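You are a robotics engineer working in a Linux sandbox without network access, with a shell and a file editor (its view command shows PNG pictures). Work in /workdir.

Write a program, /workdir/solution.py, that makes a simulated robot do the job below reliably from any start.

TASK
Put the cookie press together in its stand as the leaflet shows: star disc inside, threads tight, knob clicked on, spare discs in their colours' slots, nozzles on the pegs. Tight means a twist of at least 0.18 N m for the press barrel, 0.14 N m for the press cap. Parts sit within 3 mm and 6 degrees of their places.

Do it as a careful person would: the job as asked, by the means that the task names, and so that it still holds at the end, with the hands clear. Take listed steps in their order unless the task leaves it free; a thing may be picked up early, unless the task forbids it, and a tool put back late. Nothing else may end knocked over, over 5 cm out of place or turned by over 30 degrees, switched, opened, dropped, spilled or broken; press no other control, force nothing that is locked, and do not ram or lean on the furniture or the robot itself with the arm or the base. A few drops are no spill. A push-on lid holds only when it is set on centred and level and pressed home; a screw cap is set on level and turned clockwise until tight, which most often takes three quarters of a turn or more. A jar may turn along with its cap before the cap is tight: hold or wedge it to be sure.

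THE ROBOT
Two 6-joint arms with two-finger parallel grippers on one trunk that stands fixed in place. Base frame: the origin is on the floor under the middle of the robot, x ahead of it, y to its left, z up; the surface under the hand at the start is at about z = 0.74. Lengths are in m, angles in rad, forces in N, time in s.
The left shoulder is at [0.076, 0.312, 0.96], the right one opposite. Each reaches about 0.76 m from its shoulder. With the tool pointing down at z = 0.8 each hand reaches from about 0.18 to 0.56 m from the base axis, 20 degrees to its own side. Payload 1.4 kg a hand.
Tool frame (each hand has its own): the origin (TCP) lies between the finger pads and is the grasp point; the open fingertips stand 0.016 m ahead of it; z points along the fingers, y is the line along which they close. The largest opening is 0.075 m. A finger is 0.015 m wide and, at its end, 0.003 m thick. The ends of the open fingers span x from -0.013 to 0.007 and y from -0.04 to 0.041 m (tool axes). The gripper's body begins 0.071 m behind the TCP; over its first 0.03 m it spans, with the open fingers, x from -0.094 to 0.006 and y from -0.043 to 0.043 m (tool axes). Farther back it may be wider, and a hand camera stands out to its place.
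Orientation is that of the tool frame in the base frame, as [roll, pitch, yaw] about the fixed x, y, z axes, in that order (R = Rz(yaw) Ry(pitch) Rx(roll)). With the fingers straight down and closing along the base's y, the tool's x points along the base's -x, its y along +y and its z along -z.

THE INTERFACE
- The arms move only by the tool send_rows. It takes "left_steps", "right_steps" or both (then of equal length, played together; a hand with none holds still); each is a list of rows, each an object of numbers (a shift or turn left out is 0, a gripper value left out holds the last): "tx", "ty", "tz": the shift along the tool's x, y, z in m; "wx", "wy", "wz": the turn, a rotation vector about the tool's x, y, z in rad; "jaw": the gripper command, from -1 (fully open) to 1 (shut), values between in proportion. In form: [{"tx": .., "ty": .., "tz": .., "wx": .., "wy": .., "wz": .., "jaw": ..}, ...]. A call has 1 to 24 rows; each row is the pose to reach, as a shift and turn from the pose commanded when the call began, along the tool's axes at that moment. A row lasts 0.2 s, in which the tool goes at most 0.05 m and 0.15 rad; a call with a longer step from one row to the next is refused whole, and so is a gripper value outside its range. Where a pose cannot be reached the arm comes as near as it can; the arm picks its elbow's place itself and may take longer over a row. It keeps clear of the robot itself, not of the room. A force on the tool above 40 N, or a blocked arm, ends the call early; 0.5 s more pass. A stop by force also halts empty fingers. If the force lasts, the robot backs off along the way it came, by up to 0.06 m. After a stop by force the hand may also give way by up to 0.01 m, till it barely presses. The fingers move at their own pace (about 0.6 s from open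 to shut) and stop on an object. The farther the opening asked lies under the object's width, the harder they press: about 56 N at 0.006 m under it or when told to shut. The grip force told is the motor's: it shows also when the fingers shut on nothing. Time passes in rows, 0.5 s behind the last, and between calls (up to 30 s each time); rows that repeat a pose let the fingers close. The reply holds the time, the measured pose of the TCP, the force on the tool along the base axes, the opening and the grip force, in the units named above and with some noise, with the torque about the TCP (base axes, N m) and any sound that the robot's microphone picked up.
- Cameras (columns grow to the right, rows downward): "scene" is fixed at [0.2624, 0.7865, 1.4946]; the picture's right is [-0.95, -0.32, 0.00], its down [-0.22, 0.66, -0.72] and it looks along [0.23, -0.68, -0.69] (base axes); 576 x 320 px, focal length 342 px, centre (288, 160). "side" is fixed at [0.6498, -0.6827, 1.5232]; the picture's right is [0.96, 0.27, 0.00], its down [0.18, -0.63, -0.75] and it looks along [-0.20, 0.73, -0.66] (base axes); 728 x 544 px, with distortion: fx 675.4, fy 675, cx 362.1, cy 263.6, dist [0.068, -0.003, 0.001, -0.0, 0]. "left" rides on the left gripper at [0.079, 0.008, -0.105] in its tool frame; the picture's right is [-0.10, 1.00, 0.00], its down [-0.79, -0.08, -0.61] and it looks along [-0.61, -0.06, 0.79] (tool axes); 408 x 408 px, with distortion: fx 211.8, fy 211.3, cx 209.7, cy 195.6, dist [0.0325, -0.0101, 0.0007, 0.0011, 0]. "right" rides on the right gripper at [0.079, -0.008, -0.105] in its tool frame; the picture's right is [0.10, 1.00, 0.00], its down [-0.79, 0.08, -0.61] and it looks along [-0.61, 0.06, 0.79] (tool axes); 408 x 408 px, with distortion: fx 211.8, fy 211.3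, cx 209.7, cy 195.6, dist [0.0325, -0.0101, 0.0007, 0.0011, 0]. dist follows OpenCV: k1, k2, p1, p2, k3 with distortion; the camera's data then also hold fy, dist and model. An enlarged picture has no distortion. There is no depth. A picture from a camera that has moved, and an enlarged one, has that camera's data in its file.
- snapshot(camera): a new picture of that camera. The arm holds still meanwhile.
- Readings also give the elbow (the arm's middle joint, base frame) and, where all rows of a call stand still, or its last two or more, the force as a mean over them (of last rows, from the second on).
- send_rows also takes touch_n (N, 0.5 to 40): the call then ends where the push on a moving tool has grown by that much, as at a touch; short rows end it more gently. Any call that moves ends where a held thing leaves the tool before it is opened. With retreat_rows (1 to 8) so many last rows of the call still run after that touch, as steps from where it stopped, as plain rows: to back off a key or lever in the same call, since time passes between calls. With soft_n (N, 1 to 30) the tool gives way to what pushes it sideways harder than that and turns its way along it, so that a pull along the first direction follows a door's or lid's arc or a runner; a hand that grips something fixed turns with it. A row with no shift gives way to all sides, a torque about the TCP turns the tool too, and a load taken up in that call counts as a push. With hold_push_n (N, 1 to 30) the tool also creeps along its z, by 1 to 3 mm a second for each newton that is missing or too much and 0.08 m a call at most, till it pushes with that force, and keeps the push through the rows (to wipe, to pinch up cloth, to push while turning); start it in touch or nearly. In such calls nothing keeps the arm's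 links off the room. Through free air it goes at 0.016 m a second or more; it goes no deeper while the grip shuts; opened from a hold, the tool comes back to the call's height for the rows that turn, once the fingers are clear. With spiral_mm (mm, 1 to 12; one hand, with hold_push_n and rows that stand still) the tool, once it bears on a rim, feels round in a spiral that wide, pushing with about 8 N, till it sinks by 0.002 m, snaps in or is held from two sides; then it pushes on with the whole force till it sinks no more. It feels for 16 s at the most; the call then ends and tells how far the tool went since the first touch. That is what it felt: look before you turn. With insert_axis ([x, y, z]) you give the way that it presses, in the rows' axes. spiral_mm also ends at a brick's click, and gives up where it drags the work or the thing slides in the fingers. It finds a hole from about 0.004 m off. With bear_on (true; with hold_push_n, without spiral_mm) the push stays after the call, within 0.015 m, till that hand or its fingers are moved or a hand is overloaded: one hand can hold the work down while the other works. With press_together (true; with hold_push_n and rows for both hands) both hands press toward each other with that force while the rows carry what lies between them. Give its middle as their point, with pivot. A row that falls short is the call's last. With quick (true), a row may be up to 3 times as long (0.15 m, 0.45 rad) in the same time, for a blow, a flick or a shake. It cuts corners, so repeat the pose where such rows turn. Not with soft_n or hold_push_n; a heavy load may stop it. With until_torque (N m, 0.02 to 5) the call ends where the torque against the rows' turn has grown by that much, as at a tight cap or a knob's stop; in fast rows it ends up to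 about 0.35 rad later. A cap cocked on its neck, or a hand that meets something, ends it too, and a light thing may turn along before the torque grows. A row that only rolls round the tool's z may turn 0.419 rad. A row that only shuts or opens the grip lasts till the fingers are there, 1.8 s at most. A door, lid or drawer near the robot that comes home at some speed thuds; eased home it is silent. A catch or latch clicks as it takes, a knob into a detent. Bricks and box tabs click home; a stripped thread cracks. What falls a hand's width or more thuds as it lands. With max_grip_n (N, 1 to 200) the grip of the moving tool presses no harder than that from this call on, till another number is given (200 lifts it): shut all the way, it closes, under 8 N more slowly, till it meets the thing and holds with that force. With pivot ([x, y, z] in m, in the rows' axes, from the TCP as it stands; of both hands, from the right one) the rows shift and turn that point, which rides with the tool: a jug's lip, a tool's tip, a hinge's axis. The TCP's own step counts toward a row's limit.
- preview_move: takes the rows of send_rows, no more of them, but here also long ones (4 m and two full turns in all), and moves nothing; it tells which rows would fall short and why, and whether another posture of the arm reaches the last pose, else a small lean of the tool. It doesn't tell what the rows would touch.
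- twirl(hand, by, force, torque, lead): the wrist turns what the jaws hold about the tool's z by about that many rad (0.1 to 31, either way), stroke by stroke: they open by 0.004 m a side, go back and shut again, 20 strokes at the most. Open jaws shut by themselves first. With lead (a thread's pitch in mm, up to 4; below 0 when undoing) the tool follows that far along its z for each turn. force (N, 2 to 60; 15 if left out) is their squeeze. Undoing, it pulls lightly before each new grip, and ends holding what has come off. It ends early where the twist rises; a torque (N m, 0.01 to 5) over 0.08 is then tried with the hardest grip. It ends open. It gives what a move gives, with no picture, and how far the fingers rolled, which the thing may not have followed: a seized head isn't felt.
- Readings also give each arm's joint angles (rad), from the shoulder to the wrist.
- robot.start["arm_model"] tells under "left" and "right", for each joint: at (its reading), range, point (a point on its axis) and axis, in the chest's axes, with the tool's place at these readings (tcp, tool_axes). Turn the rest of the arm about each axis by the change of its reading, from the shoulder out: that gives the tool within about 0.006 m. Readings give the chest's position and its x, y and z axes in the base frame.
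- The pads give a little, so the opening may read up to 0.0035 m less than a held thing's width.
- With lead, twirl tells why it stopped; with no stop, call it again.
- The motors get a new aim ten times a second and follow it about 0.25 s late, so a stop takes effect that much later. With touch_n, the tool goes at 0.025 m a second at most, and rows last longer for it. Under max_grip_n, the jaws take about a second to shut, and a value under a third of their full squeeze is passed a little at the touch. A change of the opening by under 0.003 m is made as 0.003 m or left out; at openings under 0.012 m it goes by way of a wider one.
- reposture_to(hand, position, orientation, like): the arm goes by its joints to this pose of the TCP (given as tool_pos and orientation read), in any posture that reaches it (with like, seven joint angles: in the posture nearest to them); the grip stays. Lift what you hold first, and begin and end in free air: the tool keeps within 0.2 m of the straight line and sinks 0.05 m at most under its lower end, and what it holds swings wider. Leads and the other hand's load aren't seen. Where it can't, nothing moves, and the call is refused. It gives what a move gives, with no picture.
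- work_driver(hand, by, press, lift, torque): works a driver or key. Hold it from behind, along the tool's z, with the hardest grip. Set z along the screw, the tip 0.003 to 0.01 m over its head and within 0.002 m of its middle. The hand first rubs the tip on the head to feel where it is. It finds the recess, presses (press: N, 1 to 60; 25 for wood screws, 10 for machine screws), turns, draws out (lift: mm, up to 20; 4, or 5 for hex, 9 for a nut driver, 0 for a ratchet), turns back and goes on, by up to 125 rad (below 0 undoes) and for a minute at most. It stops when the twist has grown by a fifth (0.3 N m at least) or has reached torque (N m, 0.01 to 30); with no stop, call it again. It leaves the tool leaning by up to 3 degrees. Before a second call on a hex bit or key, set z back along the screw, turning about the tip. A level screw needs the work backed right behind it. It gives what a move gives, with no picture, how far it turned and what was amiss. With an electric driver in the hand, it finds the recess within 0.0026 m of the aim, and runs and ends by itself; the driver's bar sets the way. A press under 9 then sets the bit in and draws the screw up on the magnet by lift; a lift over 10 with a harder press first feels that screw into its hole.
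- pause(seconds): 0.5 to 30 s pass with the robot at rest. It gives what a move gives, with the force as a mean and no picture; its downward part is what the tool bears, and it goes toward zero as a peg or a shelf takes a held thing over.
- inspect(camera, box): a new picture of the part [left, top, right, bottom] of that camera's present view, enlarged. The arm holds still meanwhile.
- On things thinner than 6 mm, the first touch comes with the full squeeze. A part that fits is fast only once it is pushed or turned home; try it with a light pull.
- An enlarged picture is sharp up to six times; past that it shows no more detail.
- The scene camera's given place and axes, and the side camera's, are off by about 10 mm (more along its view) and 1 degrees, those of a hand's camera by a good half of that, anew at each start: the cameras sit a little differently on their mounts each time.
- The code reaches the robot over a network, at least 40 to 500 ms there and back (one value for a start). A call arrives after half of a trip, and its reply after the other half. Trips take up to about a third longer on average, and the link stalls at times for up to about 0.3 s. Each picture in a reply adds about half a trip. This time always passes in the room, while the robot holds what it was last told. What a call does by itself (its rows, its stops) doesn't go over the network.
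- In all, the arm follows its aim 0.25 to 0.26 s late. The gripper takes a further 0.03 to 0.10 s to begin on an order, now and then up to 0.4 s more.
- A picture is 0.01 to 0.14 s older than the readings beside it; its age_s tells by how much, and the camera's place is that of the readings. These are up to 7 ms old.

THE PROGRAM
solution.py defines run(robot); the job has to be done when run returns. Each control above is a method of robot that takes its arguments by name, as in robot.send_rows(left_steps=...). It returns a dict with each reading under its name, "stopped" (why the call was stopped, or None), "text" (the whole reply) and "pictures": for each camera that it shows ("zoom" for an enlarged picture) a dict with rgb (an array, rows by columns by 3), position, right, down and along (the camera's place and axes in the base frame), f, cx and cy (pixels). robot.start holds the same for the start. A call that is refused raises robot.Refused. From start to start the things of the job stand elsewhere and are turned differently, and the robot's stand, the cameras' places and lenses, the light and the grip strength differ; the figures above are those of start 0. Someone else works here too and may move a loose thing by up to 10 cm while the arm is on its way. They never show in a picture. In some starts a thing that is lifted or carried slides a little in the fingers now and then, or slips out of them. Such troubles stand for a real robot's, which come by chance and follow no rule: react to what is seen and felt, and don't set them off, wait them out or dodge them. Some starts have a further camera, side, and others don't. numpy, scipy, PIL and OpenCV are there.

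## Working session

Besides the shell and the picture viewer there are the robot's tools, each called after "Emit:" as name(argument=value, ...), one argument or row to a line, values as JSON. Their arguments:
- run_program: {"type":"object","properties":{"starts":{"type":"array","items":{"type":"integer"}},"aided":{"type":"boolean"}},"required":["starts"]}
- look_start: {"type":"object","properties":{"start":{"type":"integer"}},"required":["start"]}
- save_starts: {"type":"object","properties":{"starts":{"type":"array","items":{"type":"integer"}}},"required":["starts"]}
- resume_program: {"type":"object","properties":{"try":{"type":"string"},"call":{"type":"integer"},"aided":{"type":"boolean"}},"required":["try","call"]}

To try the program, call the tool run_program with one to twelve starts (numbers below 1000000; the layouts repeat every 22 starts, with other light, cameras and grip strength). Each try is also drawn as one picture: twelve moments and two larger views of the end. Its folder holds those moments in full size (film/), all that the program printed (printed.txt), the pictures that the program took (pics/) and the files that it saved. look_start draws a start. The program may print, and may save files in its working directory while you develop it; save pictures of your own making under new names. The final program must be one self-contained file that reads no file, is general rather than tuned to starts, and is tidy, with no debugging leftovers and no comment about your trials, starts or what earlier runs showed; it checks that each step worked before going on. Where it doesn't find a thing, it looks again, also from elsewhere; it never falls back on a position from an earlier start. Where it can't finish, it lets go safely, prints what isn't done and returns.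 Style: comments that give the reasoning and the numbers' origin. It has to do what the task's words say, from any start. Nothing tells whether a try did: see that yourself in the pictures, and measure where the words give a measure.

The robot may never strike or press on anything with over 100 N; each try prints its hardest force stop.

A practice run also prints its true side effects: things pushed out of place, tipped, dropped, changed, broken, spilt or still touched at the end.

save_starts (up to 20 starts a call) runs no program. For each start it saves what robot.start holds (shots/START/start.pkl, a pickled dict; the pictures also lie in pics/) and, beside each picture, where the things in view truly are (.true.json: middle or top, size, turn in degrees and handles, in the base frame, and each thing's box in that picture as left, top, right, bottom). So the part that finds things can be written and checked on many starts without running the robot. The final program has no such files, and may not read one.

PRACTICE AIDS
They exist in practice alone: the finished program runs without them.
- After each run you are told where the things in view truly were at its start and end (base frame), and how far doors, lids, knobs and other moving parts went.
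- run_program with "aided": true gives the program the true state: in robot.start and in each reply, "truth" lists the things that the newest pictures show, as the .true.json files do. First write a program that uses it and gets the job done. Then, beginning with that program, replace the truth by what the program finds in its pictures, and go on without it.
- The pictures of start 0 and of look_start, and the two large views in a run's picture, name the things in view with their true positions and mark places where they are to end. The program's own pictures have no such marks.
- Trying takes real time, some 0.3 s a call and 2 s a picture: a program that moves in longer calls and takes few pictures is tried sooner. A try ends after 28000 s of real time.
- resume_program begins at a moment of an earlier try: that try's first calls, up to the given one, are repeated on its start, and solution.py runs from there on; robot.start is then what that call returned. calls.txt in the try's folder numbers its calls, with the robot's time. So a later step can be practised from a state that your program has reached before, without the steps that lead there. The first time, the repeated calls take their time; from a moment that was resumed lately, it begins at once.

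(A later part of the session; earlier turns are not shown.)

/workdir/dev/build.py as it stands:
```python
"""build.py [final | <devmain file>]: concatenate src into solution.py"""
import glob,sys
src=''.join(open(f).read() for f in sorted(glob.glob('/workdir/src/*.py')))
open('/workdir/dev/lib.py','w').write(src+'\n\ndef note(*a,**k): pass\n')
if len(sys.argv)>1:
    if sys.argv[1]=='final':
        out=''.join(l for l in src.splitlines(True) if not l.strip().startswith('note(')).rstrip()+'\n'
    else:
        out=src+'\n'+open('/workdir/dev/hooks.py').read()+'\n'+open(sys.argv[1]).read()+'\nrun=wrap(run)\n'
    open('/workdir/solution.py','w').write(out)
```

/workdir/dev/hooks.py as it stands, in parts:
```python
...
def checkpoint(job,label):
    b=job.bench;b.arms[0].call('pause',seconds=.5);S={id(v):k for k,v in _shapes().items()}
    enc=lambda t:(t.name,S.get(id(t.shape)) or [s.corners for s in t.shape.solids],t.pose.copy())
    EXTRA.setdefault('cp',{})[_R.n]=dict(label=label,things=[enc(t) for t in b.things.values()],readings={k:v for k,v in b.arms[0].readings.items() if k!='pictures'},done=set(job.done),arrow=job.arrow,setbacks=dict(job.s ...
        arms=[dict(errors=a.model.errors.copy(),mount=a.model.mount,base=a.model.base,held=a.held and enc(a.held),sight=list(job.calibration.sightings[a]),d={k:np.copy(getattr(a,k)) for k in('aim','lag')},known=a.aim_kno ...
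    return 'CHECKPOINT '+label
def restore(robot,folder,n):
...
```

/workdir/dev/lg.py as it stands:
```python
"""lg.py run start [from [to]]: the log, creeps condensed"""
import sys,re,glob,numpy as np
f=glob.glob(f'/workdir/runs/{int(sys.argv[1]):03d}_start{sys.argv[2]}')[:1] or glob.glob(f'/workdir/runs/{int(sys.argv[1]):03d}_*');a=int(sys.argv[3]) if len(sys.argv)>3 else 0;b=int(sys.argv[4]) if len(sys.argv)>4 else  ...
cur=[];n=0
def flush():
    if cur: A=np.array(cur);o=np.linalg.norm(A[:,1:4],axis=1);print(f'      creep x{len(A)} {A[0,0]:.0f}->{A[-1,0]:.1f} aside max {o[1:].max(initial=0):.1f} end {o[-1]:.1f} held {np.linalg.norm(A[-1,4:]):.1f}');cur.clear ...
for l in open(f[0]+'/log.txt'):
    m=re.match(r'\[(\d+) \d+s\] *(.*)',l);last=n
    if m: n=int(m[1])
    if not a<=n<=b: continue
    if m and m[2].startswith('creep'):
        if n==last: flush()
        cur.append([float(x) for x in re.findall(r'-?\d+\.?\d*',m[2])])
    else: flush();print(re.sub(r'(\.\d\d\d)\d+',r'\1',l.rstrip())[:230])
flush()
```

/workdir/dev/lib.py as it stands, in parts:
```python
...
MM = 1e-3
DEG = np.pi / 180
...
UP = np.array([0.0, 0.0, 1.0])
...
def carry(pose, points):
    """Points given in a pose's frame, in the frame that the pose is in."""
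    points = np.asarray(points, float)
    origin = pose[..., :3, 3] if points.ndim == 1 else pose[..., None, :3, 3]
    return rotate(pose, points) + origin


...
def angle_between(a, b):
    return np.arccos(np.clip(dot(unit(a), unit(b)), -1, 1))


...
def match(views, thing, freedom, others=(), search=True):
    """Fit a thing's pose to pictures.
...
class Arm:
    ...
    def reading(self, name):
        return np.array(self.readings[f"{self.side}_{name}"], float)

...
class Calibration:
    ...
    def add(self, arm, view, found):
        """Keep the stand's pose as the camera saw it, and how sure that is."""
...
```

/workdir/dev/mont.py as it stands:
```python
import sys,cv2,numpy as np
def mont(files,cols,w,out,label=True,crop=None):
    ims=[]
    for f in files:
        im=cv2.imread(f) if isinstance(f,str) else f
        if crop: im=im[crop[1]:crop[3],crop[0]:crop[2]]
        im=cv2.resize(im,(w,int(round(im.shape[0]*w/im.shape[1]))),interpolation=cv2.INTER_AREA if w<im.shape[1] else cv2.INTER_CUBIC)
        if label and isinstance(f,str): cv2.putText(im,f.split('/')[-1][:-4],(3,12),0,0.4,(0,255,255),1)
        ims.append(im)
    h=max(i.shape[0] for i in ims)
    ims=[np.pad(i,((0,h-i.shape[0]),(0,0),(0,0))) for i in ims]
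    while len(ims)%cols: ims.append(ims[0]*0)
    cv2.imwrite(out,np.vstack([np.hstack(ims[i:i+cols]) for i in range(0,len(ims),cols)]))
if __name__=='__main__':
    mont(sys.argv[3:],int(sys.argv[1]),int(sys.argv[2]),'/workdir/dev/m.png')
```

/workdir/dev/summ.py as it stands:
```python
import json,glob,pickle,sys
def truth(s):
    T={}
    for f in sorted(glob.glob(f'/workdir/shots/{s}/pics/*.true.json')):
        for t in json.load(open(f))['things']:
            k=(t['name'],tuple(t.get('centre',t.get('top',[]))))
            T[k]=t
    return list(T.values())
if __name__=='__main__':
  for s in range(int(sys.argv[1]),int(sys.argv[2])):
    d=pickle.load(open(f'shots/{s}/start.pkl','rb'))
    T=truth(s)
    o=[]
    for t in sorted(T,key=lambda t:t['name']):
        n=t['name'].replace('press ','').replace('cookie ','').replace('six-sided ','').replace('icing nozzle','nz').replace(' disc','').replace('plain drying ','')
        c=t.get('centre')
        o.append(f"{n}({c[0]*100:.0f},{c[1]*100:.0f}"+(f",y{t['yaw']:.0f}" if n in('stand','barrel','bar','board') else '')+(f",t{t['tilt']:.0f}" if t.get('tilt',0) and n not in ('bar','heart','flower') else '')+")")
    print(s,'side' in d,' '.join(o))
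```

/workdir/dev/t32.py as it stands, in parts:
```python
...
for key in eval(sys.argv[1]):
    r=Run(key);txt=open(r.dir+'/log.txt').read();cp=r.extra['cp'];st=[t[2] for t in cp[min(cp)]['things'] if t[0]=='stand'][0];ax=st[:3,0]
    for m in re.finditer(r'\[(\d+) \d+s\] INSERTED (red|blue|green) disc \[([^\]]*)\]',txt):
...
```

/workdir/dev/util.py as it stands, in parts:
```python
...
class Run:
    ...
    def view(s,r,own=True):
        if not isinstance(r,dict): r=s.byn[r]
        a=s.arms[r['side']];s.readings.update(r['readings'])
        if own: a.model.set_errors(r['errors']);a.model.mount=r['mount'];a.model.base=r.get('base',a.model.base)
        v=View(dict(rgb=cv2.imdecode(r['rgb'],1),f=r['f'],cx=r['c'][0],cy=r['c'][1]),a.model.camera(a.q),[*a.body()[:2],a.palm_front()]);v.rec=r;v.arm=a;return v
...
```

```bash
cd /workdir/dev; cat > ev.py <<'EOF'
"""ev.py RUN [START]: one line per part that had trouble"""
import sys,glob,re
for d in sorted(glob.glob(f'/workdir/runs/{int(sys.argv[1]):03d}_start{sys.argv[2] if len(sys.argv)>2 else "*"}')):
    E={};cur='-';bad=set();found={};first=True;last=''
    for l in open(d+'/log.txt'):
        m=re.match(r'\[(\d+) \d+s\] (.*)',l)
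        if not m: continue
        n,t=m.groups();add=lambda s,k=None:E.setdefault(k or cur,[]).append(s)
        if t.startswith('CHECKPOINT'):
            cur=t[11:];first=True
            if cur in bad: add(f'@{n} '+found.get(cur,''))
        elif t.startswith('found'):
            m=re.match(r'found (\D+) ([-\d.]+) \[(.*)\] \[(.*)\]',t)
            if m: found[m[1]]=f'c{float(m[2]):.2f}('+','.join(f'{float(x):.0f}' for x in m[3].split())+f';{float(m[4].split()[2]):.1f})'
        elif t.startswith('plan') and first: first=False;m=re.match(r'plan \D+?([\d.]+|inf) ?(.*?) ?(\(\S*\))?$',t);add(f'p{float(m[1]):.1f} {m[2]}')
        elif t.startswith('DROP'): add('DROP')
        elif t.startswith(('rake','blocker')): add(t.replace(cur,'')[:24]);bad.add(cur)
        elif t.startswith('SETBACK'):
            bad.add(cur);s=t.split(' [<')[0].replace('SETBACK ','').replace(cur,'').replace('the ','').strip()
            if 'drill' not in s: add('!'+('SLIP' if 'left tool' in s else ' '.join(s.split()[:4]))+f'[{n}]')
        elif t.startswith('real'): last=f'{n} calls {t}'
        elif 'Traceback' in t: add('CRASH');bad.add(cur)
    print('==',d.split('/')[-1],last)
    for k in E:
        if k in bad: print('  ',k+':',' '.join(E[k])[:int(__import__('os').environ.get('W',330))])
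EOF
python3 ev.py 38
```

```text
== 038_start66 2051 calls real 3613 in calls 1949 cpu 1016 MB 794
   red disc: p0.3 R2/180 DROP @166 c0.87(516,-203,759;8.8) p2.6 R47/-30 L2/180
   blue disc: p2.0 R47/-67 L2/180 DROP @345 c0.32(577,-322,738;9.9) !is not to be[345] @412 c0.38(527,-365,765;1.5) !is not to be[412] @469 c0.48(515,-347,767;0.6) pinf  !is hemmed in[469] @536 c0.43(517,-350,767;-0.7) !is not to be[536] @603 c0.38(520,-349,766;-0.4) !is not to be[603]
   green disc: p0.3 R2/180 DROP @749 c0.90(685,-259,739;10.0) pinf  rake  [ 26. -15. 0.] !no way to get[764] @832 c0.80(700,-263,741;10.0) p4.8 R47/45 L2/180 !fingers missed[862] @931 c0.95(690,-261,739;10.0) pinf  rake  [ 26. -15. 0.] !no way to get[953] @1021 c0.83(715,-266,737;10.0) pinf  rake  [-2.6 -9.7 0. ] !no way to get[1032] @1101 c0.
   first nozzle: p0.0 L25/15 DROP @1278 c0.67(538,221,748;-2.9) p2.9 L25/142 R25/52
   second nozzle: p0.0 L25/15 DROP @1453 c0.73(512,424,770;10.0) p0.0 L25/15
   third nozzle: p0.0 L25/15 DROP @1591 c0.71(367,214,751;-2.5) p1.5 L25/-135 R25/30
   ring: p0.0 L58/15 DROP @1753 c0.83(466,255,754;9.8) p0.0 L58/15
   star disc: p1.2 R47/30 DROP @1905 c0.91(473,-196,758;10.0) p1.2 R47/30
== 038_start68 1476 calls real 5093 in calls 1713 cpu 2602 MB 783
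   red disc: p0.2 R2/180 DROP @165 c0.97(475,-261,760;9.0) p2.3 R47/-30
   blue disc: p0.2 R2/180 DROP @317 c0.81(544,-108,740;9.9) pinf  !is hemmed in[317] @354 c0.84(544,-108,741;9.8) pinf  !is hemmed in[354] @391 c0.84(544,-108,741;9.7) pinf  !is hemmed in[391] @438 c0.84(544,-107,741;9.7) pinf  !is hemmed in[438] @475 c0.85(543,-107,743;9.6) p6.9 R47/15 L47/-52 !right arm is stretched[478]
   green disc: p0.2 R2/180 DROP @574 c0.87(534,12,761;0.1) p0.2 R2/180
   first nozzle: p0.0 L25/15 DROP @697 c0.76(484,221,759;10.0) p0.0 L25/15
   second nozzle: p0.1 L25/15 DROP @806 c0.60(655,40,749;-2.1) p3.1 L25/-105 R25/38
   third nozzle: p0.0 L25/15 DROP @954 c0.70(497,370,771;10.0) p0.0 L25/15 !is not where it[957] @996 c0.69(522,319,771;10.0) p0.1 L25/-7
   ring: p0.0 L58/15 DROP @1132 c0.40(402,113,753;9.9) !is not to be[1132] @1199 c0.38(400,111,750;-10.0) !is not to be[1199] @1266 c0.38(400,111,751;-10.0) !is not to be[1266] @1333 c0.38(400,111,750;-9.9) !is not to be[1333] @1400 c0.40(401,111,750;-9.9) !is not to be[1400]
== 038_start70 1929 calls real 2409 in calls 1598 cpu 388 MB 647
   red disc: p0.7 R47/-60 DROP @165 c0.98(485,-161,750;10.0) p3.7 L47/45 !fingers missed[196] @235 c0.96(507,-150,750;10.0) p3.9 R47/-38 !does not sit right[348] @387 c0.85(541,60,780;-0.3) p0.5 L47/75
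   blue disc: p0.6 R47/-67 DROP @530 c0.95(520,-135,750;10.0) p3.7 L47/45 !fingers missed[555] @594 c0.86(498,-131,751;10.0) p3.4 R47/-38 !SLIP[630] @670 c0.74(512,44,781;0.1) p0.9 L47/-60
   green disc: p0.3 R47/-67 DROP @856 c0.94(584,-27,740;10.0) p5.2 R47/30 L2/180 !fingers met something at[874] @913 c0.93(583,-27,740;10.0) p4.8 L47/45 !fingers missed[940] @979 c0.94(585,13,740;10.0) p6.7 L47/30 R47/-67 !fingers missed[1010] @1049 c0.94(573,13,739;10.0) pinf  rake  [ -7.8 -29. 0. ] !no way to get[1060] @1098 c0.93(572,12,739
   first nozzle: p0.1 L25/15 DROP @1211 c0.74(586,210,749;-2.5) p1.5 L25/-112 R25/38
   second nozzle: p0.1 L25/15 DROP @1340 c0.65(528,272,749;-2.7) p2.2 L25/142 R25/52
   third nozzle: p1.5 L25/-112 R25/45 DROP @1471 c0.78(372,404,748;-2.7) p1.5 L25/-112 R25/45
   ring: p0.0 L58/15 DROP @1618 c0.79(457,111,767;10.0)
   star disc: p1.2 R47/30 DROP @1687 c1.06(446,-23,740;10.0) p3.0 L47/15 !fingers met something at[1700] @1739 c1.07(447,-23,740;10.0) p3.3 L47/22 !fingers met something at[1753] @1792 c1.06(447,-23,740;10.0) p3.5 L47/30 !fingers met something at[1804] @1843 c1.06(447,-23,740;10.0) p3.4 R47/30
== 038_start75 1695 calls real 2516 in calls 1514 cpu 505 MB 611
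   red disc: p0.2 R2/180 DROP @163 c0.90(602,-99,742;9.8) p4.3 R47/45 L2/180
   blue disc: p1.8 R47/-75 L2/180 DROP @330 c0.89(660,23,738;10.0) pinf  rake  [-69.3 -40. 0. ] !no way to get[347] @385 c0.89(598,-8,738;10.0) pinf  rake  [-67.6 -18.1 0. ] !no way to get[401] @439 c0.91(534,-28,738;10.0) pinf  rake  [-9.7 -2.6 0. ] !no way to get[450] @488 c0.91(534,-28,738;10.0) pinf  rake  [-9.7 -2.6 0. ] !no way to get[4
   green disc: p0.2 R2/180 DROP @650 c1.09(534,-226,749;10.0) p5.5 R47/30 L2/180 !SLIP[680] @719 c0.77(490,-120,740;9.9) pinf  !is hemmed in[719] @756 c0.77(490,-121,743;9.5) pinf  rake  [2.6 9.7 0. ] !no way to get[773] @812 c0.83(491,-120,745;9.7) p4.5 R47/45 L47/-60
   first nozzle: p0.0 L25/15 DROP @1024 c0.59(520,257,760;-2.8) p1.6 L25/150 R25/52 !right arm does not[1044] @1102 c0.78(330,-230,748;-2.7) p2.0 R25/-128 L25/-15
   second nozzle: p0.0 L25/15 DROP @1241 c0.72(492,450,771;10.0) p0.0 L25/15
   third nozzle: p0.0 L25/15 DROP @1349 c0.73(428,177,759;10.0) p0.0 L25/15
   ring: p0.0 L58/15 DROP @1478 c0.81(411,136,759;-9.5) p1.5 R58/-150 L58/15
   star disc: p1.1 R47/-15 DROP @1606 c1.00(470,-252,750;10.0) p3.7 R47/22
== 038_start76 1774 calls real 3122 in calls 1828 cpu 730 MB 638
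   red disc: p0.2 R2/180 DROP @165 c0.68(523,-308,758;9.7) p2.8 R47/38 L2/180
   blue disc: p1.5 R47/-45 DROP @347 c0.73(618,-340,759;9.8) p2.7 R47/15 L2/180 !fingers missed[373] @412 c0.88(657,-349,749;10.0) p4.7 R47/45 !fingers missed[442] @481 c0.83(635,-362,750;10.0) p4.0 R47/45 !fingers met something at[493] @532 c0.77(635,-362,749;10.0) p5.3 R47/45 !fingers missed[562] @601 c0.74(635,-346,749;10.0) p5.5 R47/45 !f
   green disc: p0.2 R2/180 DROP @729 c0.98(566,-142,739;10.0) pinf  rake  [-77.3 20.7 0. ] !no way to get[740] @778 c0.99(504,-120,738;10.0) pinf  rake  [-80. 0. 0.] !no way to get[793] @831 c1.02(434,-119,739;10.0) pinf  rake  [-69.3 -40. 0. ] !no way to get[843] @881 c1.00(378,-147,739;10.0) pinf  rake  [-19.3 -5.2 0. ] !no way to get[893] @
   first nozzle: p0.1 L25/15 DROP @1037 c0.70(481,213,760;-2.6) p1.7 L25/150 R25/52
   second nozzle: p0.1 L25/22 DROP @1175 c0.74(484,103,749;-2.7) p1.7 L25/150 R25/52
   third nozzle: p0.0 L25/15 DROP @1310 c0.66(529,216,770;10.0) p0.1 L25/15
   ring: p0.2 L58/15 DROP @1419 c0.79(491,53,757;9.5) p0.2 L58/22
   star disc: p0.4 R47/0 DROP @1539 c1.01(485,-118,738;10.0) pinf  rake  [-77.3 -20.7 0. ] !no way to get[1551] @1589 c1.04(422,-134,739;10.0) pinf  rake  [-49.5 -49.5 0. ] !no way to get[1600] @1638 c1.01(391,-168,740;10.0) p3.8 R47/30 !fingers missed[1658] @1697 c1.02(380,-187,740;10.0) p3.7 R47/-7
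== 038_start80 2416 calls real 7636 in calls 2883 cpu 4033 MB 980
   red disc: p0.1 R2/180 DROP @181 c0.66(435,88,740;10.0) pinf  !is hemmed in[181] @218 c0.68(436,88,740;9.9) pinf  !is hemmed in[218] @255 c0.71(436,89,740;9.8) pinf  !is hemmed in[255] @292 c0.71(436,88,740;9.7) pinf  !is hemmed in[292] @339 c0.72(436,88,741;9.6) pinf  !is hemmed in[339]
   blue disc: p0.2 R2/180 DROP @444 c0.60(552,-169,759;9.6) p3.2 R47/22 L2/180 !SLIP[469] @519 c0.83(556,-154,763;10.0) p2.1 R47/38 L47/-75
   green disc: p0.2 R2/180 DROP @693 c0.85(477,-63,762;8.2) p0.3 L47/82
   first nozzle: p0.1 L25/15 DROP @826 c0.73(481,419,770;10.0) p0.1 L25/15 @1254 c0.73(642,322,747;-2.7) p3.1 L25/-75 (0.32,0.00,t106) R25/-128 L25/30 !does not go in[1374] @1489 c0.39(525,-404,748;-1.9) !is not to be[1489] @1586 c0.39(535,-421,756;-3.3) !is not to be[1586] @1683 c0.39(536,-421,754;-2.7) !is not to be[1683] @1780 c0.36(488,-333,
   second nozzle: p0.1 L25/22 DROP @941 c0.64(609,249,748;-2.7) pinf  rake  [40. 0. 0.] !no way to get[962] @1000 c0.69(612,255,749;-2.1) p4.3 L25/-105 R25/45 (0.32,0.28,t0) L25/0
   third nozzle: pinf  blocker barrel L48/-67 DROP @1877 c0.65(532,220,777;10.0) p0.1 L25/22
   ring: p0.1 L58/15 DROP @2044 c0.61(485,189,774;9.9) p0.1 L58/15
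   star disc: p1.2 L47/30 DROP @2259 c0.96(438,-172,760;10.0) p1.2 L47/38
```

```bash
cd /workdir/dev; cat > t39.py <<'EOF'
from util import *
import re
np.set_printoptions(precision=1,suppress=True,linewidth=200)
run=int(sys.argv[1])
for s in sys.argv[2:]:
    r=Run((run,s));L={x[0]:x for x in r.log};plan=None
    for l in open(r.dir+'/log.txt'):
        m=re.match(r'\[(\d+) \d+s\] (.*)',l)
        if not m: continue
        n,t=int(m[1]),m[2]
        if t.startswith('CHECKPOINT'): first=True
        if t.startswith('plan'): plan=t
        if t.startswith('spot'): sp=n
        if t.startswith('  creep'): cr=t
        if t.startswith('gripped') and 'disc' in plan and first:
            first=False;v=r.view(sp);th=v.rec['things'][-1][1]
            if th[2,3]>.7535 or abs(th[2,2])<.8: continue
            a=v.arm;r.readings.update(L[n-2][3]);T=a.tool;F=a.reading('wrist_force');r.readings.update(L[n][3]);T2=a.tool
            c=carry(T,[[6*MM,0,16*MM],[-6*MM,0,16*MM]]);c=c[c[:,2].argmin()]
            print(s,n,'w',t.split()[1][:6],'lean %.0f'%(np.sign(-T[2,0])*angle_between(T[:3,2],-UP)/DEG),'roll %.1f'%(np.arcsin(T[2,1])/DEG),'disc z %.1f tilt %.1f'%(th[2,3]*1e3,angle_between(th[:3,2],UP)/DEG),'tip-disc',(c-th[:3,3])*1e3,'Fz',F[2],'dz %.1f'%((T2-T)[2,3]*1e3))
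EOF
python3 t39.py 38 66 70 75 76; python3 lg.py 38 70 1687 1700 | cut -c1-120
```

```text
66 861 w 0.0 lean 44 roll 0.4 disc z 741.9 tilt 0.2 tip-disc [3.4 0.5 1.3] Fz 5.1 dz 0.1
70 195 w 0.0 lean 46 roll 5.8 disc z 752.7 tilt 1.9 tip-disc [ 2.2 -5.2  2.7] Fz 1.6 dz -1.8
70 256 w 0.0456 lean -38 roll -0.5 disc z 750.0 tilt 0.2 tip-disc [ 1.9 -0.8  2.1] Fz 2.9 dz -0.3
70 554 w 0.0 lean 48 roll -1.1 disc z 750.9 tilt 0.3 tip-disc [ 2.6 -3.7  0.6] Fz 2.1 dz -0.2
70 621 w 0.0456 lean -38 roll -0.3 disc z 749.9 tilt 1.4 tip-disc [ 3.5 -1.3  2.1] Fz 4.0 dz -0.6
70 939 w 0.0 lean 46 roll 1.4 disc z 741.0 tilt 0.2 tip-disc [ 1.1 -0.7  0.7] Fz 5.5 dz -1.0
70 1009 w 0.0 lean 32 roll -1.3 disc z 739.9 tilt 0.3 tip-disc [ 3.9 -2.5  1.5] Fz 2.9 dz 0.4
70 1866 w 0.0456 lean 30 roll 0.1 disc z 740.0 tilt 0.6 tip-disc [0.4 1.2 1. ] Fz 9.0 dz 0.2
75 187 w 0.0456 lean 35 roll -4.0 disc z 744.4 tilt 13.0 tip-disc [ 1.5  0.5 -1.4] Fz 6.3 dz -0.4
75 677 w 0.0447 lean 34 roll 0.1 disc z 749.6 tilt 0.6 tip-disc [2.8 0.8 0.9] Fz 10.8 dz -0.1
75 839 w 0.0458 lean 27 roll -1.3 disc z 747.0 tilt 18.7 tip-disc [-0.7  0.3 -5.3] Fz 3.9 dz -0.2
75 1628 w 0.0456 lean 20 roll -0.6 disc z 749.7 tilt 0.9 tip-disc [ 0.2 -0.8  1.1] Fz 10.0 dz -0.1
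76 441 w 0.0 lean 47 roll 0.0 disc z 751.7 tilt 0.4 tip-disc [4.3 1.4 2.3] Fz 2.2 dz 0.3
76 561 w 0.0 lean 47 roll 0.7 disc z 752.4 tilt 1.0 tip-disc [ 3.2 -1.9  1.5] Fz 2.8 dz 1.7
76 631 w 0.0 lean 48 roll -0.6 disc z 750.8 tilt 0.8 tip-disc [ 4.6 -0.2  3.3] Fz 3.5 dz 0.4
76 1657 w 0.0 lean 29 roll -0.3 disc z 740.1 tilt 0.6 tip-disc [-0.3 -0.7  3.4] Fz 12.9 dz -1.8
76 1714 w 0.0457 lean -9 roll 0.7 disc z 739.1 tilt 1.0 tip-disc [0.9 0.7 3.5] Fz 5.8 dz -0.5
[1687 1586s] CHECKPOINT star disc
[1687 1586s] plan star disc 3.009 L47/15 (0.46,0.11,t0)
[1689 1590s] spot star disc 1 0.918 67 [-0.1 -0.4 0.2 -0.6 -1.5 0.1]
      creep x4 17->0.4 aside max 1.2 end 1.2 held 2.1
[1693 1592s] spot star disc 1 0.909 67 [ 0.8 1.1 0. 0. -0.1 0. ]
      creep x8 26->10.6 aside max 3.9 end 3.9 held 6.7
[1700 1598s] SETBACK star disc the fingers met something at the star disc [<FrameSummary file solution.py, line 2204 in 
```

```bash
cd /workdir/dev; sed -n '/^\[1689 /,/^\[1701 /p' ../runs/038_start70/log.txt | cut -c1-100; python3 - <<'EOF'
from util import *
r=Run((38,70))
for i,nm,k,rep in r.log:
    if 1690<=i<=1700 and nm!='inspect': print(i,rep['left_wrist_force'],rep['left_torque'],rep['left_joint angles'])
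print([(t['name'],t['centre']) for t in r.byn[1693]['truth']])
EOF
```

```text
[1689 1590s] spot star disc 1 0.9185 67 [-0.1 -0.4 0.2 -0.6 -1.5 0.1]
[1689 1590s]   creep 16.9 [-0.9 -0.4 -0.3] [0. 0. 0.]
[1690 1591s]   creep 9.2 [-1.1 0.1 -0.3] [0. 0. 0.]
[1691 1591s]   creep 5.0 [ 0.1 -0.1 0. ] [-0.2 0.1 -0.6]
[1692 1592s]   creep 0.4 [ 1.2 -0.1 0.3] [ 1.3 -1.1 1.3]
[1693 1592s] spot star disc 1 0.9096 67 [ 0.8 1.1 0. 0. -0.1 0. ]
[1693 1592s]   creep 25.7 [2. 1. 0.6] [ 2.2 -1.9 2.1]
[1694 1593s]   creep 24.7 [-0.1 1.3 -0. ] [0. 0. 0.]
[1695 1594s]   creep 20.7 [1. 0.9 0.3] [0. 0. 0.]
[1696 1595s]   creep 17.3 [ 2.6 -0.3 0.7] [ 0.2 -0.2 -0.5]
[1697 1595s]   creep 13.2 [ 0.3 -0.5 0.1] [0. 0. 0.]
[1698 1596s]   creep 11.5 [-1.4 0.3 -0.4] [-0.3 0.2 -0.9]
[1699 1597s]   creep 10.9 [-2.3 1.2 -0.6] [-0.9 0.8 -3. ]
[1700 1598s]   creep 10.6 [-3.2 2.1 -0.9] [-1.5 1.3 -6.4]
[1700 1598s] SETBACK star disc the fingers met something at the star disc [<FrameSummary file soluti
[1738 1618s]   guesses [85.9]
[1738 1618s] found stand 0.8585 [457.2 110.1 754.9] [-0. -0. 10.]
[1738 1618s]   guesses [91.2]
[1738 1618s] found leaflet 0.9124 [783.8 109.3 874.3] [ 0. -0. 10.]
[1738 1618s]   guesses [82.3]
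[1738 1618s] found first board 0.8231 [ 497. -158.9 744.3] [-0. 0. 10.]
[1738 1618s]   guesses [80.4]
[1738 1618s] found second board 0.8045 [542.5 388.4 743.5] [-0. -0. 10.]
[1738 1618s]   guesses [75.7 12.2]
[1738 1618s] found barrel 0.7573 [624.7 421.5 771.7] [-9.6 2.9 0.2]
[1738 1618s]   guesses [79.6 25.5]
[1738 1618s] found plunger 0.796 [ 579.9 -113.6 806. ] [-0. 0. 10.]
[1738 1618s]   guesses [79.3 79.3]
[1738 1618s]   guesses [56.9]
[1738 1618s] found ring 0.7926 [457.1 110.5 766.9] [-0. 0. 10.]
[1738 1618s]   guesses [68.1 13.5]
[1738 1618s]   guesses [53.7]
[1738 1618s] found cap 0.6808 [603.4 312.5 757.3] [ 0.3 -0.1 10. ]
[1738 1618s]   guesses [81.3 81.3 0. 0. 0. -1.9]
[1738 1618s] found red disc 0.8131 [538.8 60.9 780.1] [-7.8 -6.3 -0.2]
[1738 1618s]   guesses [93. 27.5 0. 0. 0. -1.9]
[1738 1618s] found green disc 0.9302 [572.8 12.1 739.4] [-0.2 -0. 10. ]
[1738 1618s]   guesses [79.7 79.7 2.3 0. 0. -1.9]
[1738 1618s] found blue disc 0.797 [513. 44.8 780.2] [-7.8 -6.2 0.7]
[1738 1618s]   guesses [106.6 0. 0. 0. 0. -1.9]
[1738 1618s] found star disc 1.0656 [447.2 -23.2 740.1] [ 0.1 0. 10. ]
[1738 1618s]   guesses [69.6 0. ]
[1738 1618s]   guesses [54.7]
[1738 1618s] found knob 0.6958 [ 463.9 -100.2 764. ] [-0.2 2.3 9.7]
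[1738 1618s]   guesses [68.1 68.1]
[1738 1618s] found first nozzle 0.6813 [401. 143.3 777.9] [-0.1 -0. 10. ]
[1738 1618s]   guesses [70.7 70.7]
[1738 1618s] found second nozzle 0.7073 [372.8 178.1 776.8] [-0.1 -0.1 10. ]
[1738 1618s]   guesses [72. 72.]
[1738 1618s] found third nozzle 0.72 [425.3 193.2 777.8] [-0.1 0.1 10. ]
[1738 1618s] arrow 0.7892 0.1987
[1738 1618s] arrow 0.0907 0.3181
[1738 1618s] arrow 0.0 0.0
[1738 1618s] arrow 0.0 0.0
[1739 1627s] CHECKPOINT star disc
[1739 1627s] plan star disc 3.2644 L47/22 (0.46,0.11,t0)
[1741 1631s] spot star disc 1 0.9403 68 [-0.7 -0.2 0.4 -0.5 -1.4 0.1]
[1741 1631s]   creep 17.9 [-2.5 1.4 -0.9] [ 1. -0.9 -1.6]
[1742 1632s]   creep 11.4 [ 0.2 -0.1 0.1] [-0. 0. -0.]
[1743 1633s]   creep 5.0 [ 0.8 -0.6 0.3] [-0.6 0.6 -2.1]
[1744 1634s]   creep 1.9 [ 1. -0.4 0.4] [ 2.1 -2. 0.3]
[1745 1634s]   creep 1.4 [0.3 0.4 0.1] [0. 0. 0.]
[1746 1635s]   creep 0.5 [-0.4 0.3 -0.1] [0. 0. 0.]
[1747 1635s] spot star disc 1 0.9225 68 [ 1.4 2.3 0.9 0.2 0.3 -0. ]
[1747 1635s]   creep 25.7 [1.1 2.4 0.7] [-0.3 0.3 -1. ]
[1748 1636s]   creep 20.3 [ 1.3 -0.8 0.5] [-0.7 0.7 -2.6]
[1749 1637s]   creep 15.1 [ 0.4 -0.4 0.1] [ 2.9 -2.7 1.8]
[1750 1638s]   creep 12.7 [ 1.8 -1.4 0.6] [0. 0. 0.]
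[1751 1639s]   creep 12.0 [ 0.8 -0.7 0.2] [ 1.5 -0.9 -2.5]
[1752 1639s]   creep 10.5 [-2.3 -0.9 -1. ] [-0.8 0.8 -6.1]
[1753 1640s]   creep 9.7 [-3.4 -0.1 -1.4] [-2.1 2.1 -8.6]
[1753 1640s] SETBACK star disc the fingers met something at the star disc [<FrameSummary file soluti
[1791 1660s]   guesses [85.6]
[1791 1660s] found stand 0.8555 [457.3 110.4 755. ] [-0. -0. 10.]
[1791 1660s]   guesses [90.8]
[1791 1660s] found leaflet 0.9082 [784.1 109.9 874.3] [ 0. -0. 10.]
[1791 1660s]   guesses [81.9]
[1791 1660s] found first board 0.8188 [ 497.6 -158.6 744.4] [-0. 0. 10.]
[1791 1660s]   guesses [80.7]
[1791 1660s] found second board 0.8072 [542.2 388.7 743.4] [-0. -0. 10.]
[1791 1660s]   guesses [75.4 13.4]
[1791 1660s] found barrel 0.7536 [624.1 421.8 771.9] [-9.6 2.9 0.1]
[1791 1660s]   guesses [80.6 27.5]
[1791 1660s] found plunger 0.8055 [ 580.4 -113.1 806.1] [-0. 0. 10.]
[1791 1660s]   guesses [79.7 79.7]
[1791 1660s]   guesses [55.3]
[1791 1660s] found ring 0.7971 [457.2 110.8 767. ] [-0. 0.1 10. ]
[1791 1660s]   guesses [68.9 12.7]
[1791 1660s]   guesses [55.3]
[1791 1660s] found cap 0.6894 [603.3 313. 757.4] [ 0.2 -0. 10. ]
[1791 1660s]   guesses [81.1 81.1 0. 0. 0. 0. ]
[1791 1660s] found red disc 0.8114 [538.8 61.2 780.3] [-7.8 -6.3 -0.2]
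[1791 1660s]   guesses [92.3 27.6 0. 0. 0. 0. ]
[1791 1660s] found green disc 0.9226 [573.1 12.5 739.5] [-0.2 -0. 10. ]
[1791 1660s]   guesses [80.1 80.1 3.5 0. 0. 0. ]
[1791 1660s] found blue disc 0.8012 [513.1 45.1 780.2] [-7.8 -6.2 0.8]
[1791 1660s]   guesses [106.5 0. 0. 0. 0. 0. ]
[1791 1660s] found star disc 1.0649 [447.4 -23. 740.3] [ 0.1 0. 10. ]
[1791 1660s]   guesses [70.5 0. ]
[1791 1660s]   guesses [55.9]
[1791 1660s] found knob 0.7047 [ 464.6 -100.5 763.6] [-1.2 3. 9.5]
[1791 1660s]   guesses [68.1 68.1]
[1791 1660s] found first nozzle 0.6812 [401. 143.6 778. ] [-0.1 0.1 10. ]
[1791 1660s]   guesses [69.6 69.6]
[1791 1660s] found second nozzle 0.6958 [372.8 178.2 776.9] [-0. -0.1 10. ]
[1791 1660s]   guesses [67.4 67.4]
[1791 1660s] found third nozzle 0.6742 [425.3 193.4 778. ] [-0. 0.1 10. ]
[1791 1660s] arrow 0.8008 0.2007
[1791 1660s] arrow 0.0283 0.2516
[1791 1660s] arrow 0.0 0.0
[1791 1660s] arrow 0.0 0.0
[1792 1670s] CHECKPOINT star disc
[1792 1670s] plan star disc 3.4563 L47/30 (0.46,0.11,t0)
[1794 1674s] spot star disc 1 0.9589 69 [-0.1 -0.7 0.6 -0. -0.5 0. ]
[1794 1674s]   creep 17.9 [-2.1 1.6 -1.1] [0. 0. 0.]
[1795 1675s]   creep 9.2 [ 1.5 -0.2 0.8] [0. 0. 0.]
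[1796 1676s]   creep 4.2 [ 3.1 -0.9 1.7] [ 0.2 -0.2 0.2]
[1797 1676s]   creep 2.5 [-0. 0.7 0. ] [-0.1 0.2 -0.5]
[1798 1677s]   creep -0.8 [-0.3 -0.6 -0.2] [0. 0. 0.]
[1799 1677s] spot star disc 1 0.9585 69 [ 1.2 2.4 0.1 -0.1 0.1 0. ]
[1799 1677s]   creep 25.0 [0.7 2.1 0.5] [ 0.2 -0.2 -0.1]
[1800 1678s]   creep 20.4 [0.1 0.5 0.1] [0. 0. 0.]
[1801 1679s]   creep 16.9 [0.1 0.3 0.1] [0. 0. 0.]
[1802 1680s]   creep 13.0 [-0.7 -0. -0.4] [0. 0. 0.]
[1803 1680s]   creep 11.6 [-2.3 1.3 -1.2] [-0.6 0.6 -2.2]
[1804 1681s]   creep 11.1 [-2.5 1.7 -1.4] [-1.5 1.6 -5.3]
[1804 1681s] SETBACK star disc the fingers met something at the star disc [<FrameSummary file soluti
[1842 1701s]   guesses [85.4]
[1842 1701s] found stand 0.8543 [457.2 110.3 754.8] [-0. -0. 10.]
[1842 1701s]   guesses [91.4]
[1842 1701s] found leaflet 0.9142 [783.8 109.5 874.2] [ 0. -0. 10.]
[1842 1701s]   guesses [81.8]
[1842 1701s] found first board 0.818 [ 497.1 -158.7 744.3] [-0. 0. 10.]
[1842 1701s]   guesses [79.8]
[1842 1701s] found second board 0.7979 [542.4 388.6 743.3] [-0. -0. 10.]
[1842 1701s]   guesses [75.4 10.6]
[1842 1701s] found barrel 0.7545 [624.7 421.7 771.4] [-9.6 2.9 0.1]
[1842 1701s]   guesses [80.1 25.7]
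[1842 1701s] found plunger 0.8013 [ 580. -113.4 805.8] [-0. 0. 10.]
[1842 1701s]   guesses [79.3 79.3]
[1842 1701s]   guesses [55.4]
[1842 1701s] found ring 0.7925 [457.1 110.6 766.8] [-0. 0. 10.]
[1842 1701s]   guesses [70.3 12.5]
[1842 1701s]   guesses [56.]
[1842 1701s] found cap 0.7031 [603.5 312.9 756.9] [ 0.3 -0. 10. ]
[1842 1701s]   guesses [77.6 77.6 0. 0. 0. 0. ]
[1842 1701s] found red disc 0.7764 [538.7 61. 780. ] [-7.8 -6.3 -0.2]
[1842 1701s]   guesses [93.3 29.2 0. 0. 0. 0. ]
[1842 1701s] found green disc 0.9334 [572.8 12.3 739.3] [-0.2 -0. 10. ]
[1842 1701s]   guesses [82.9 82.9 2.4 0. 0. 0. ]
[1842 1701s] found blue disc 0.8285 [512.9 44.9 780. ] [-7.8 -6.2 0.8]
[1842 1701s]   guesses [106.3 0. 0. 0. 0. 0. ]
[1842 1701s] found star disc 1.0629 [447.2 -23.1 740. ] [ 0.1 0. 10. ]
[1842 1701s]   guesses [73.7 0. ]
[1842 1701s]   guesses [57.]
[1842 1701s] found knob 0.7368 [ 464.5 -100.7 763.2] [-1.5 3.2 9.4]
[1842 1701s]   guesses [67.4 67.4]
[1842 1701s] found first nozzle 0.6745 [401. 143.5 777.9] [-0.1 0. 10. ]
[1842 1701s]   guesses [70.3 70.3]
[1842 1701s] found second nozzle 0.7034 [372.7 178.1 776.9] [-0.1 -0.1 10. ]
[1842 1701s]   guesses [60. 60.]
[1842 1701s]   guesses [36.6 35. 32.2 27.5 26.8 25.4 22.8 18.6]
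[1842 1701s]   guesses [40. 36.8 34.2 34.1 29.6 28.5 27.7 25.5]
[1842 1701s] found third nozzle 0.5996 [425. 193.5 777. ] [ 0.5 -0.3 10. ]
[1842 1701s] arrow 0.802 0.2015
[1842 1701s] arrow 0.0647 0.252
[1842 1701s] arrow 0.0 0.0
[1842 1701s] arrow 0.0 0.0
[1843 1725s] CHECKPOINT star disc
[1843 1725s] plan star disc 3.4106 R47/30 (0.46,0.11,t0)
[1845 1728s] spot star disc 1 0.9618 69 [-0.7 -0.3 0.7 -0.1 -0.5 0. ]
[1845 1728s]   creep 12.7 [-0.6 2.5 -0.2] [0. 0. 0.]
[1846 1730s]   creep 6.5 [1.1 1.7 0.7] [0. 0. 0.]
[1847 1730s]   creep 3.1 [0.6 0.5 0.3] [0. 0. 0.]
[1848 1731s]   creep 0.6 [ 0.4 -0.5 0.2] [0. 0. 0.]
[1849 1731s] spot star disc 1 0.94 68 [-0. -0.5 0.3 -0.3 0. 0. ]
[1849 1731s]   creep 25.5 [ 0.5 -0.8 0.2] [0. 0. 0.]
[1850 1732s]   creep 22.2 [ 1. -1.3 0.5] [0. 0. 0.]
[1851 1733s]   creep 17.9 [ 0.6 -1.9 0.3] [0. 0. 0.]
[1852 1734s]   creep 15.1 [ 0.9 -2. 0.4] [0. 0. 0.]
[1853 1734s]   creep 11.7 [-0.6 -0.1 -0.4] [0. 0. 0.]
[1854 1735s]   creep 7.6 [-0.2 -0.7 -0.2] [0. 0. 0.]
[1855 1736s]   creep 4.3 [-0.8 -0.9 -0.5] [0. 0. 0.]
[1856 1737s]   creep 1.5 [-1.1 -1.4 -0.7] [0. 0. 0.]
[1857 1738s]   creep 1.0 [-1.4 -1.5 -0.9] [0. 0. 0.]
[1858 1738s]   creep 1.0 [-1.3 -1.3 -0.8] [0. 0. 0.]
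[1859 1739s]   creep 0.6 [-1.2 -1.1 -0.7] [0.8 0.2 0.1]
[1860 1740s]   creep 0.9 [-1.3 -1.2 -0.8] [ 0.2 -0.3 0. ]
[1861 1740s]   creep 0.8 [-1.1 -1.1 -0.6] [0.5 0.1 0. ]
[1862 1741s]   creep 0.9 [-1.1 -1.1 -0.7] [ 0.3 -0.4 -0.5]
[1863 1742s]   creep 0.8 [-0.8 -1.2 -0.5] [-0.2 -0.5 -2.2]
[1863 1742s]   creep 8.2 [-0.4 -1.1 0. ] [-0.2 -0.5 -2.2]
[1864 1743s]   creep 8.0 [-0.4 -1.1 0. ] [ 0.3 -1.2 -5. ]
[1866 1745s] gripped 0.0456 0.047 17.0
[1868 1747s] spot star disc 1 0.9338 68 [-1.2 -0.3 -1.2 -0.2 1.2 0.1]
[1868 1747s] plan star disc 0.103 (0.46,0.11,t0)
[1871 1753s] spot stand 1 0.7586 159 [-2. -2.4 1.4 -0.1 0.2 -0.2]
[1872 1753s] spot stand 1 0.8134 117 [-1.8 0.6 1.3 -0.1 0.2 0. ]
[1874 1753s] spot ring 2 0.822 176 [-0.2 0.2 0.1 -0.3 0.4 -2.2]
[1876 1753s] spot star disc 2 0.8336 128 [-0.5 -0.4 0.3 -0.6 -0. -0.1]
[1876 1753s] askew [ -0.5 0.5 -18.2 0.8 0.4 0. ] [-0. 0.3 0. ] star disc [0.456, 0.11, 0.803] y132 t
[1876 1753s]   creep 15.2 [-0.5 0.5 0. ] [0. 0. 0.]
[1877 1755s]   creep 7.6 [0.2 0.8 0. ] [0. 0. 0.]
[1878 1756s]   creep 6.1 [-0.5 0.3 0. ] [0. 0. 0.]
[1879 1757s]   creep 5.2 [-0.9 -0.5 0. ] [0. 0. 0.]
[1880 1758s]   creep 0.8 [-0.5 0.9 0. ] [0. 0. 0.]
[1881 1758s]   creep -1.3 [0.1 0.8 0. ] [0.2 0.3 0.4]
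[1882 1759s]   creep -1.3 [0. 0.8 0. ] [0.2 0.2 0.3]
[1883 1759s] spot stand 1 0.7383 118 [-1.6 0.4 1.1 -0.1 0.2 -0.1]
[1885 1759s] spot star disc 2 0.8728 126 [ 0.6 0.4 -0.3 0.4 0.3 0.3]
[1885 1759s] askew [-0.6 0.2 -1.5 -0. 0.4 0. ] [-0. 0.3 0. ] star disc [0.456, 0.11, 0.786] y132 t1
[1888 1762s] spot stand 1 0.819 201 [-2.1 -2.1 1.5 -0.1 0.3 -0.2]
[1889 1762s] spot stand 1 0.7935 134 [-0.6 -0.6 1.8 -0. 0.1 -0.2]
[1891 1762s] spot star disc 2 0.9196 43 [ 0.7 -0.1 -0.1 -0. 0.1 0. ]
[1891 1762s] INSERTED star disc [ 0.7 -0.1 -0.1 -0. 0.1 0. ] star disc [0.456, 0.11, 0.762] y132 t0 
[1929 1784s]   guesses [86.]
[1929 1784s] found stand 0.86 [457.3 110.1 754.6] [-0. -0. 10.]
[1929 1784s]   guesses [91.3]
[1929 1784s] found leaflet 0.913 [784. 109.2 874. ] [ 0. -0. 10.]
[1929 1784s]   guesses [82.8]
[1929 1784s] found first board 0.828 [ 497.1 -159.1 744.1] [-0. 0. 10.]
[1929 1784s]   guesses [79.9]
[1929 1784s] found second board 0.7989 [542.5 388.5 743.1] [-0. -0. 10.]
[1929 1784s]   guesses [74.8 12.7]
[1929 1784s] found barrel 0.7484 [624.7 421.7 771.3] [-9.6 2.9 0.1]
[1929 1784s]   guesses [80.3 22.8]
[1929 1784s] found plunger 0.8032 [ 580.2 -113.8 805.6] [ 0. 0. 10.]
[1929 1784s]   guesses [78.5 78.5]
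[1929 1784s]   guesses [55.4]
[1929 1784s] found ring 0.7848 [457.3 110.5 766.5] [-0. 0. 10.]
[1929 1784s]   guesses [68.8 15.8]
[1929 1784s]   guesses [54.4]
[1929 1784s] found cap 0.6878 [603.6 312.7 756.9] [ 0.3 -0.1 10. ]
[1929 1784s]   guesses [83.6 83.6 0. 0. 0. 0. ]
[1929 1784s] found red disc 0.8356 [538. 60.5 780.3] [-7.6 -6.5 0. ]
[1929 1784s]   guesses [92.6 30.9 0. 0. 0. 0. ]
[1929 1784s] found green disc 0.9262 [573. 12. 739.1] [-0.2 -0. 10. ]
[1929 1784s]   guesses [80.8 80.8 3.4 0. 0. 0. ]
[1929 1784s] found blue disc 0.8085 [513. 44.6 779.8] [-7.8 -6.2 0.8]
[1929 1784s]   guesses [94.4 94.4 0. 0. 0. 0. ]
[1929 1784s] found star disc 0.9438 [457.9 110.3 760.9] [ 0.1 0.1 10. ]
[1929 1784s]   guesses [73.9 0. ]
[1929 1784s]   guesses [54.8]
[1929 1784s] found knob 0.7388 [ 464.6 -101.2 763. ] [-1.6 3.3 9.3]
[1929 1784s]   guesses [68.8 68.8]
[1929 1784s] found first nozzle 0.6875 [401.1 143.3 777.6] [-0.1 0. 10. ]
[1929 1784s]   guesses [71.7 71.7]
[1929 1784s] found second nozzle 0.7166 [372.9 178. 776.7] [-0. -0.1 10. ]
[1929 1784s]   guesses [71.8 71.8]
[1929 1784s] found third nozzle 0.7178 [425.4 193.2 777.6] [-0.1 0.1 10. ]
[1929 1784s] arrow 0.7995 0.1999
[1929 1784s] arrow 0.04 0.2578
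[1929 1784s] arrow 0.0 0.0
[1929 1784s] arrow 0.0 0.0
[1929 1784s] real 2409 in calls 1598 cpu 388 MB 647
1690 [1.7, 0.0, 0.6] [0.02, 0.05, 0.01] [0.716, 0.977, 0.0, 1.124, 0.824, 1.742, 0.778]
1691 [0.4, -1.2, 1.4] [0.0, 0.07, 0.0] [0.716, 0.981, 0.0, 1.134, 0.808, 1.742, 0.778]
1692 [-4.0, 3.0, -0.1] [-0.02, 0.01, -0.03] [0.716, 0.998, 0.0, 1.121, 0.813, 1.742, 0.778]
1694 [-0.2, -1.0, -0.2] [-0.02, 0.05, 0.02] [0.712, 0.998, 0.0, 1.122, 0.805, 1.742, 0.778]
1695 [1.4, -0.9, 0.2] [0.03, 0.06, -0.01] [0.712, 1.0, 0.0, 1.138, 0.784, 1.742, 0.778]
1696 [-2.5, 2.0, 0.5] [-0.06, 0.02, -0.01] [0.71, 1.009, 0.0, 1.136, 0.785, 1.742, 0.775]
1697 [-3.2, 2.8, 1.0] [0.0, -0.01, 0.03] [0.707, 1.026, 0.0, 1.117, 0.787, 1.742, 0.771]
1698 [-4.9, 3.2, 1.1] [-0.05, -0.02, 0.0] [0.705, 1.035, 0.0, 1.103, 0.789, 1.74, 0.768]
1699 [-5.0, 2.4, 1.4] [-0.05, -0.01, 0.03] [0.705, 1.044, 0.0, 1.089, 0.796, 1.74, 0.764]
1700 [-1.0, 1.2, 2.5] [-0.04, 0.02, 0.0] [0.705, 1.047, 0.0, 1.08, 0.796, 1.738, 0.763]
[('cookie press stand', [0.456, 0.11, 0.756]), ('six-sided press ring', [0.456, 0.11, 0.768]), ('star disc', [0.445, -0.023, 0.741]), ('heart disc', [0.537, 0.06, 0.782]), ('flower disc', [0.511, 0.044, 0.781]), ('bar disc', [0.571, 0.012, 0.741]), ('press plunger', [0.577, -0.114, 0.806]), ('icing nozzle', [0.372, 0.178, 0.779]), ('icing nozzle', [0.4, 0.144, 0.779]), ('icing nozzle', [0.424, 0.193, 0.779]), ('press barrel', [0.623, 0.42, 0.774]), ('press cap', [0.602, 0.312, 0.758]), ('press knob', [0.464, -0.102, 0.766]), ('slotted drying board', [0.495, -0.159, 0.752]), ('cookie press leaflet', [0.784, 0.109, 0.873]), ('striped tea towel', [0.57, -0.38, 0.763])]
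```

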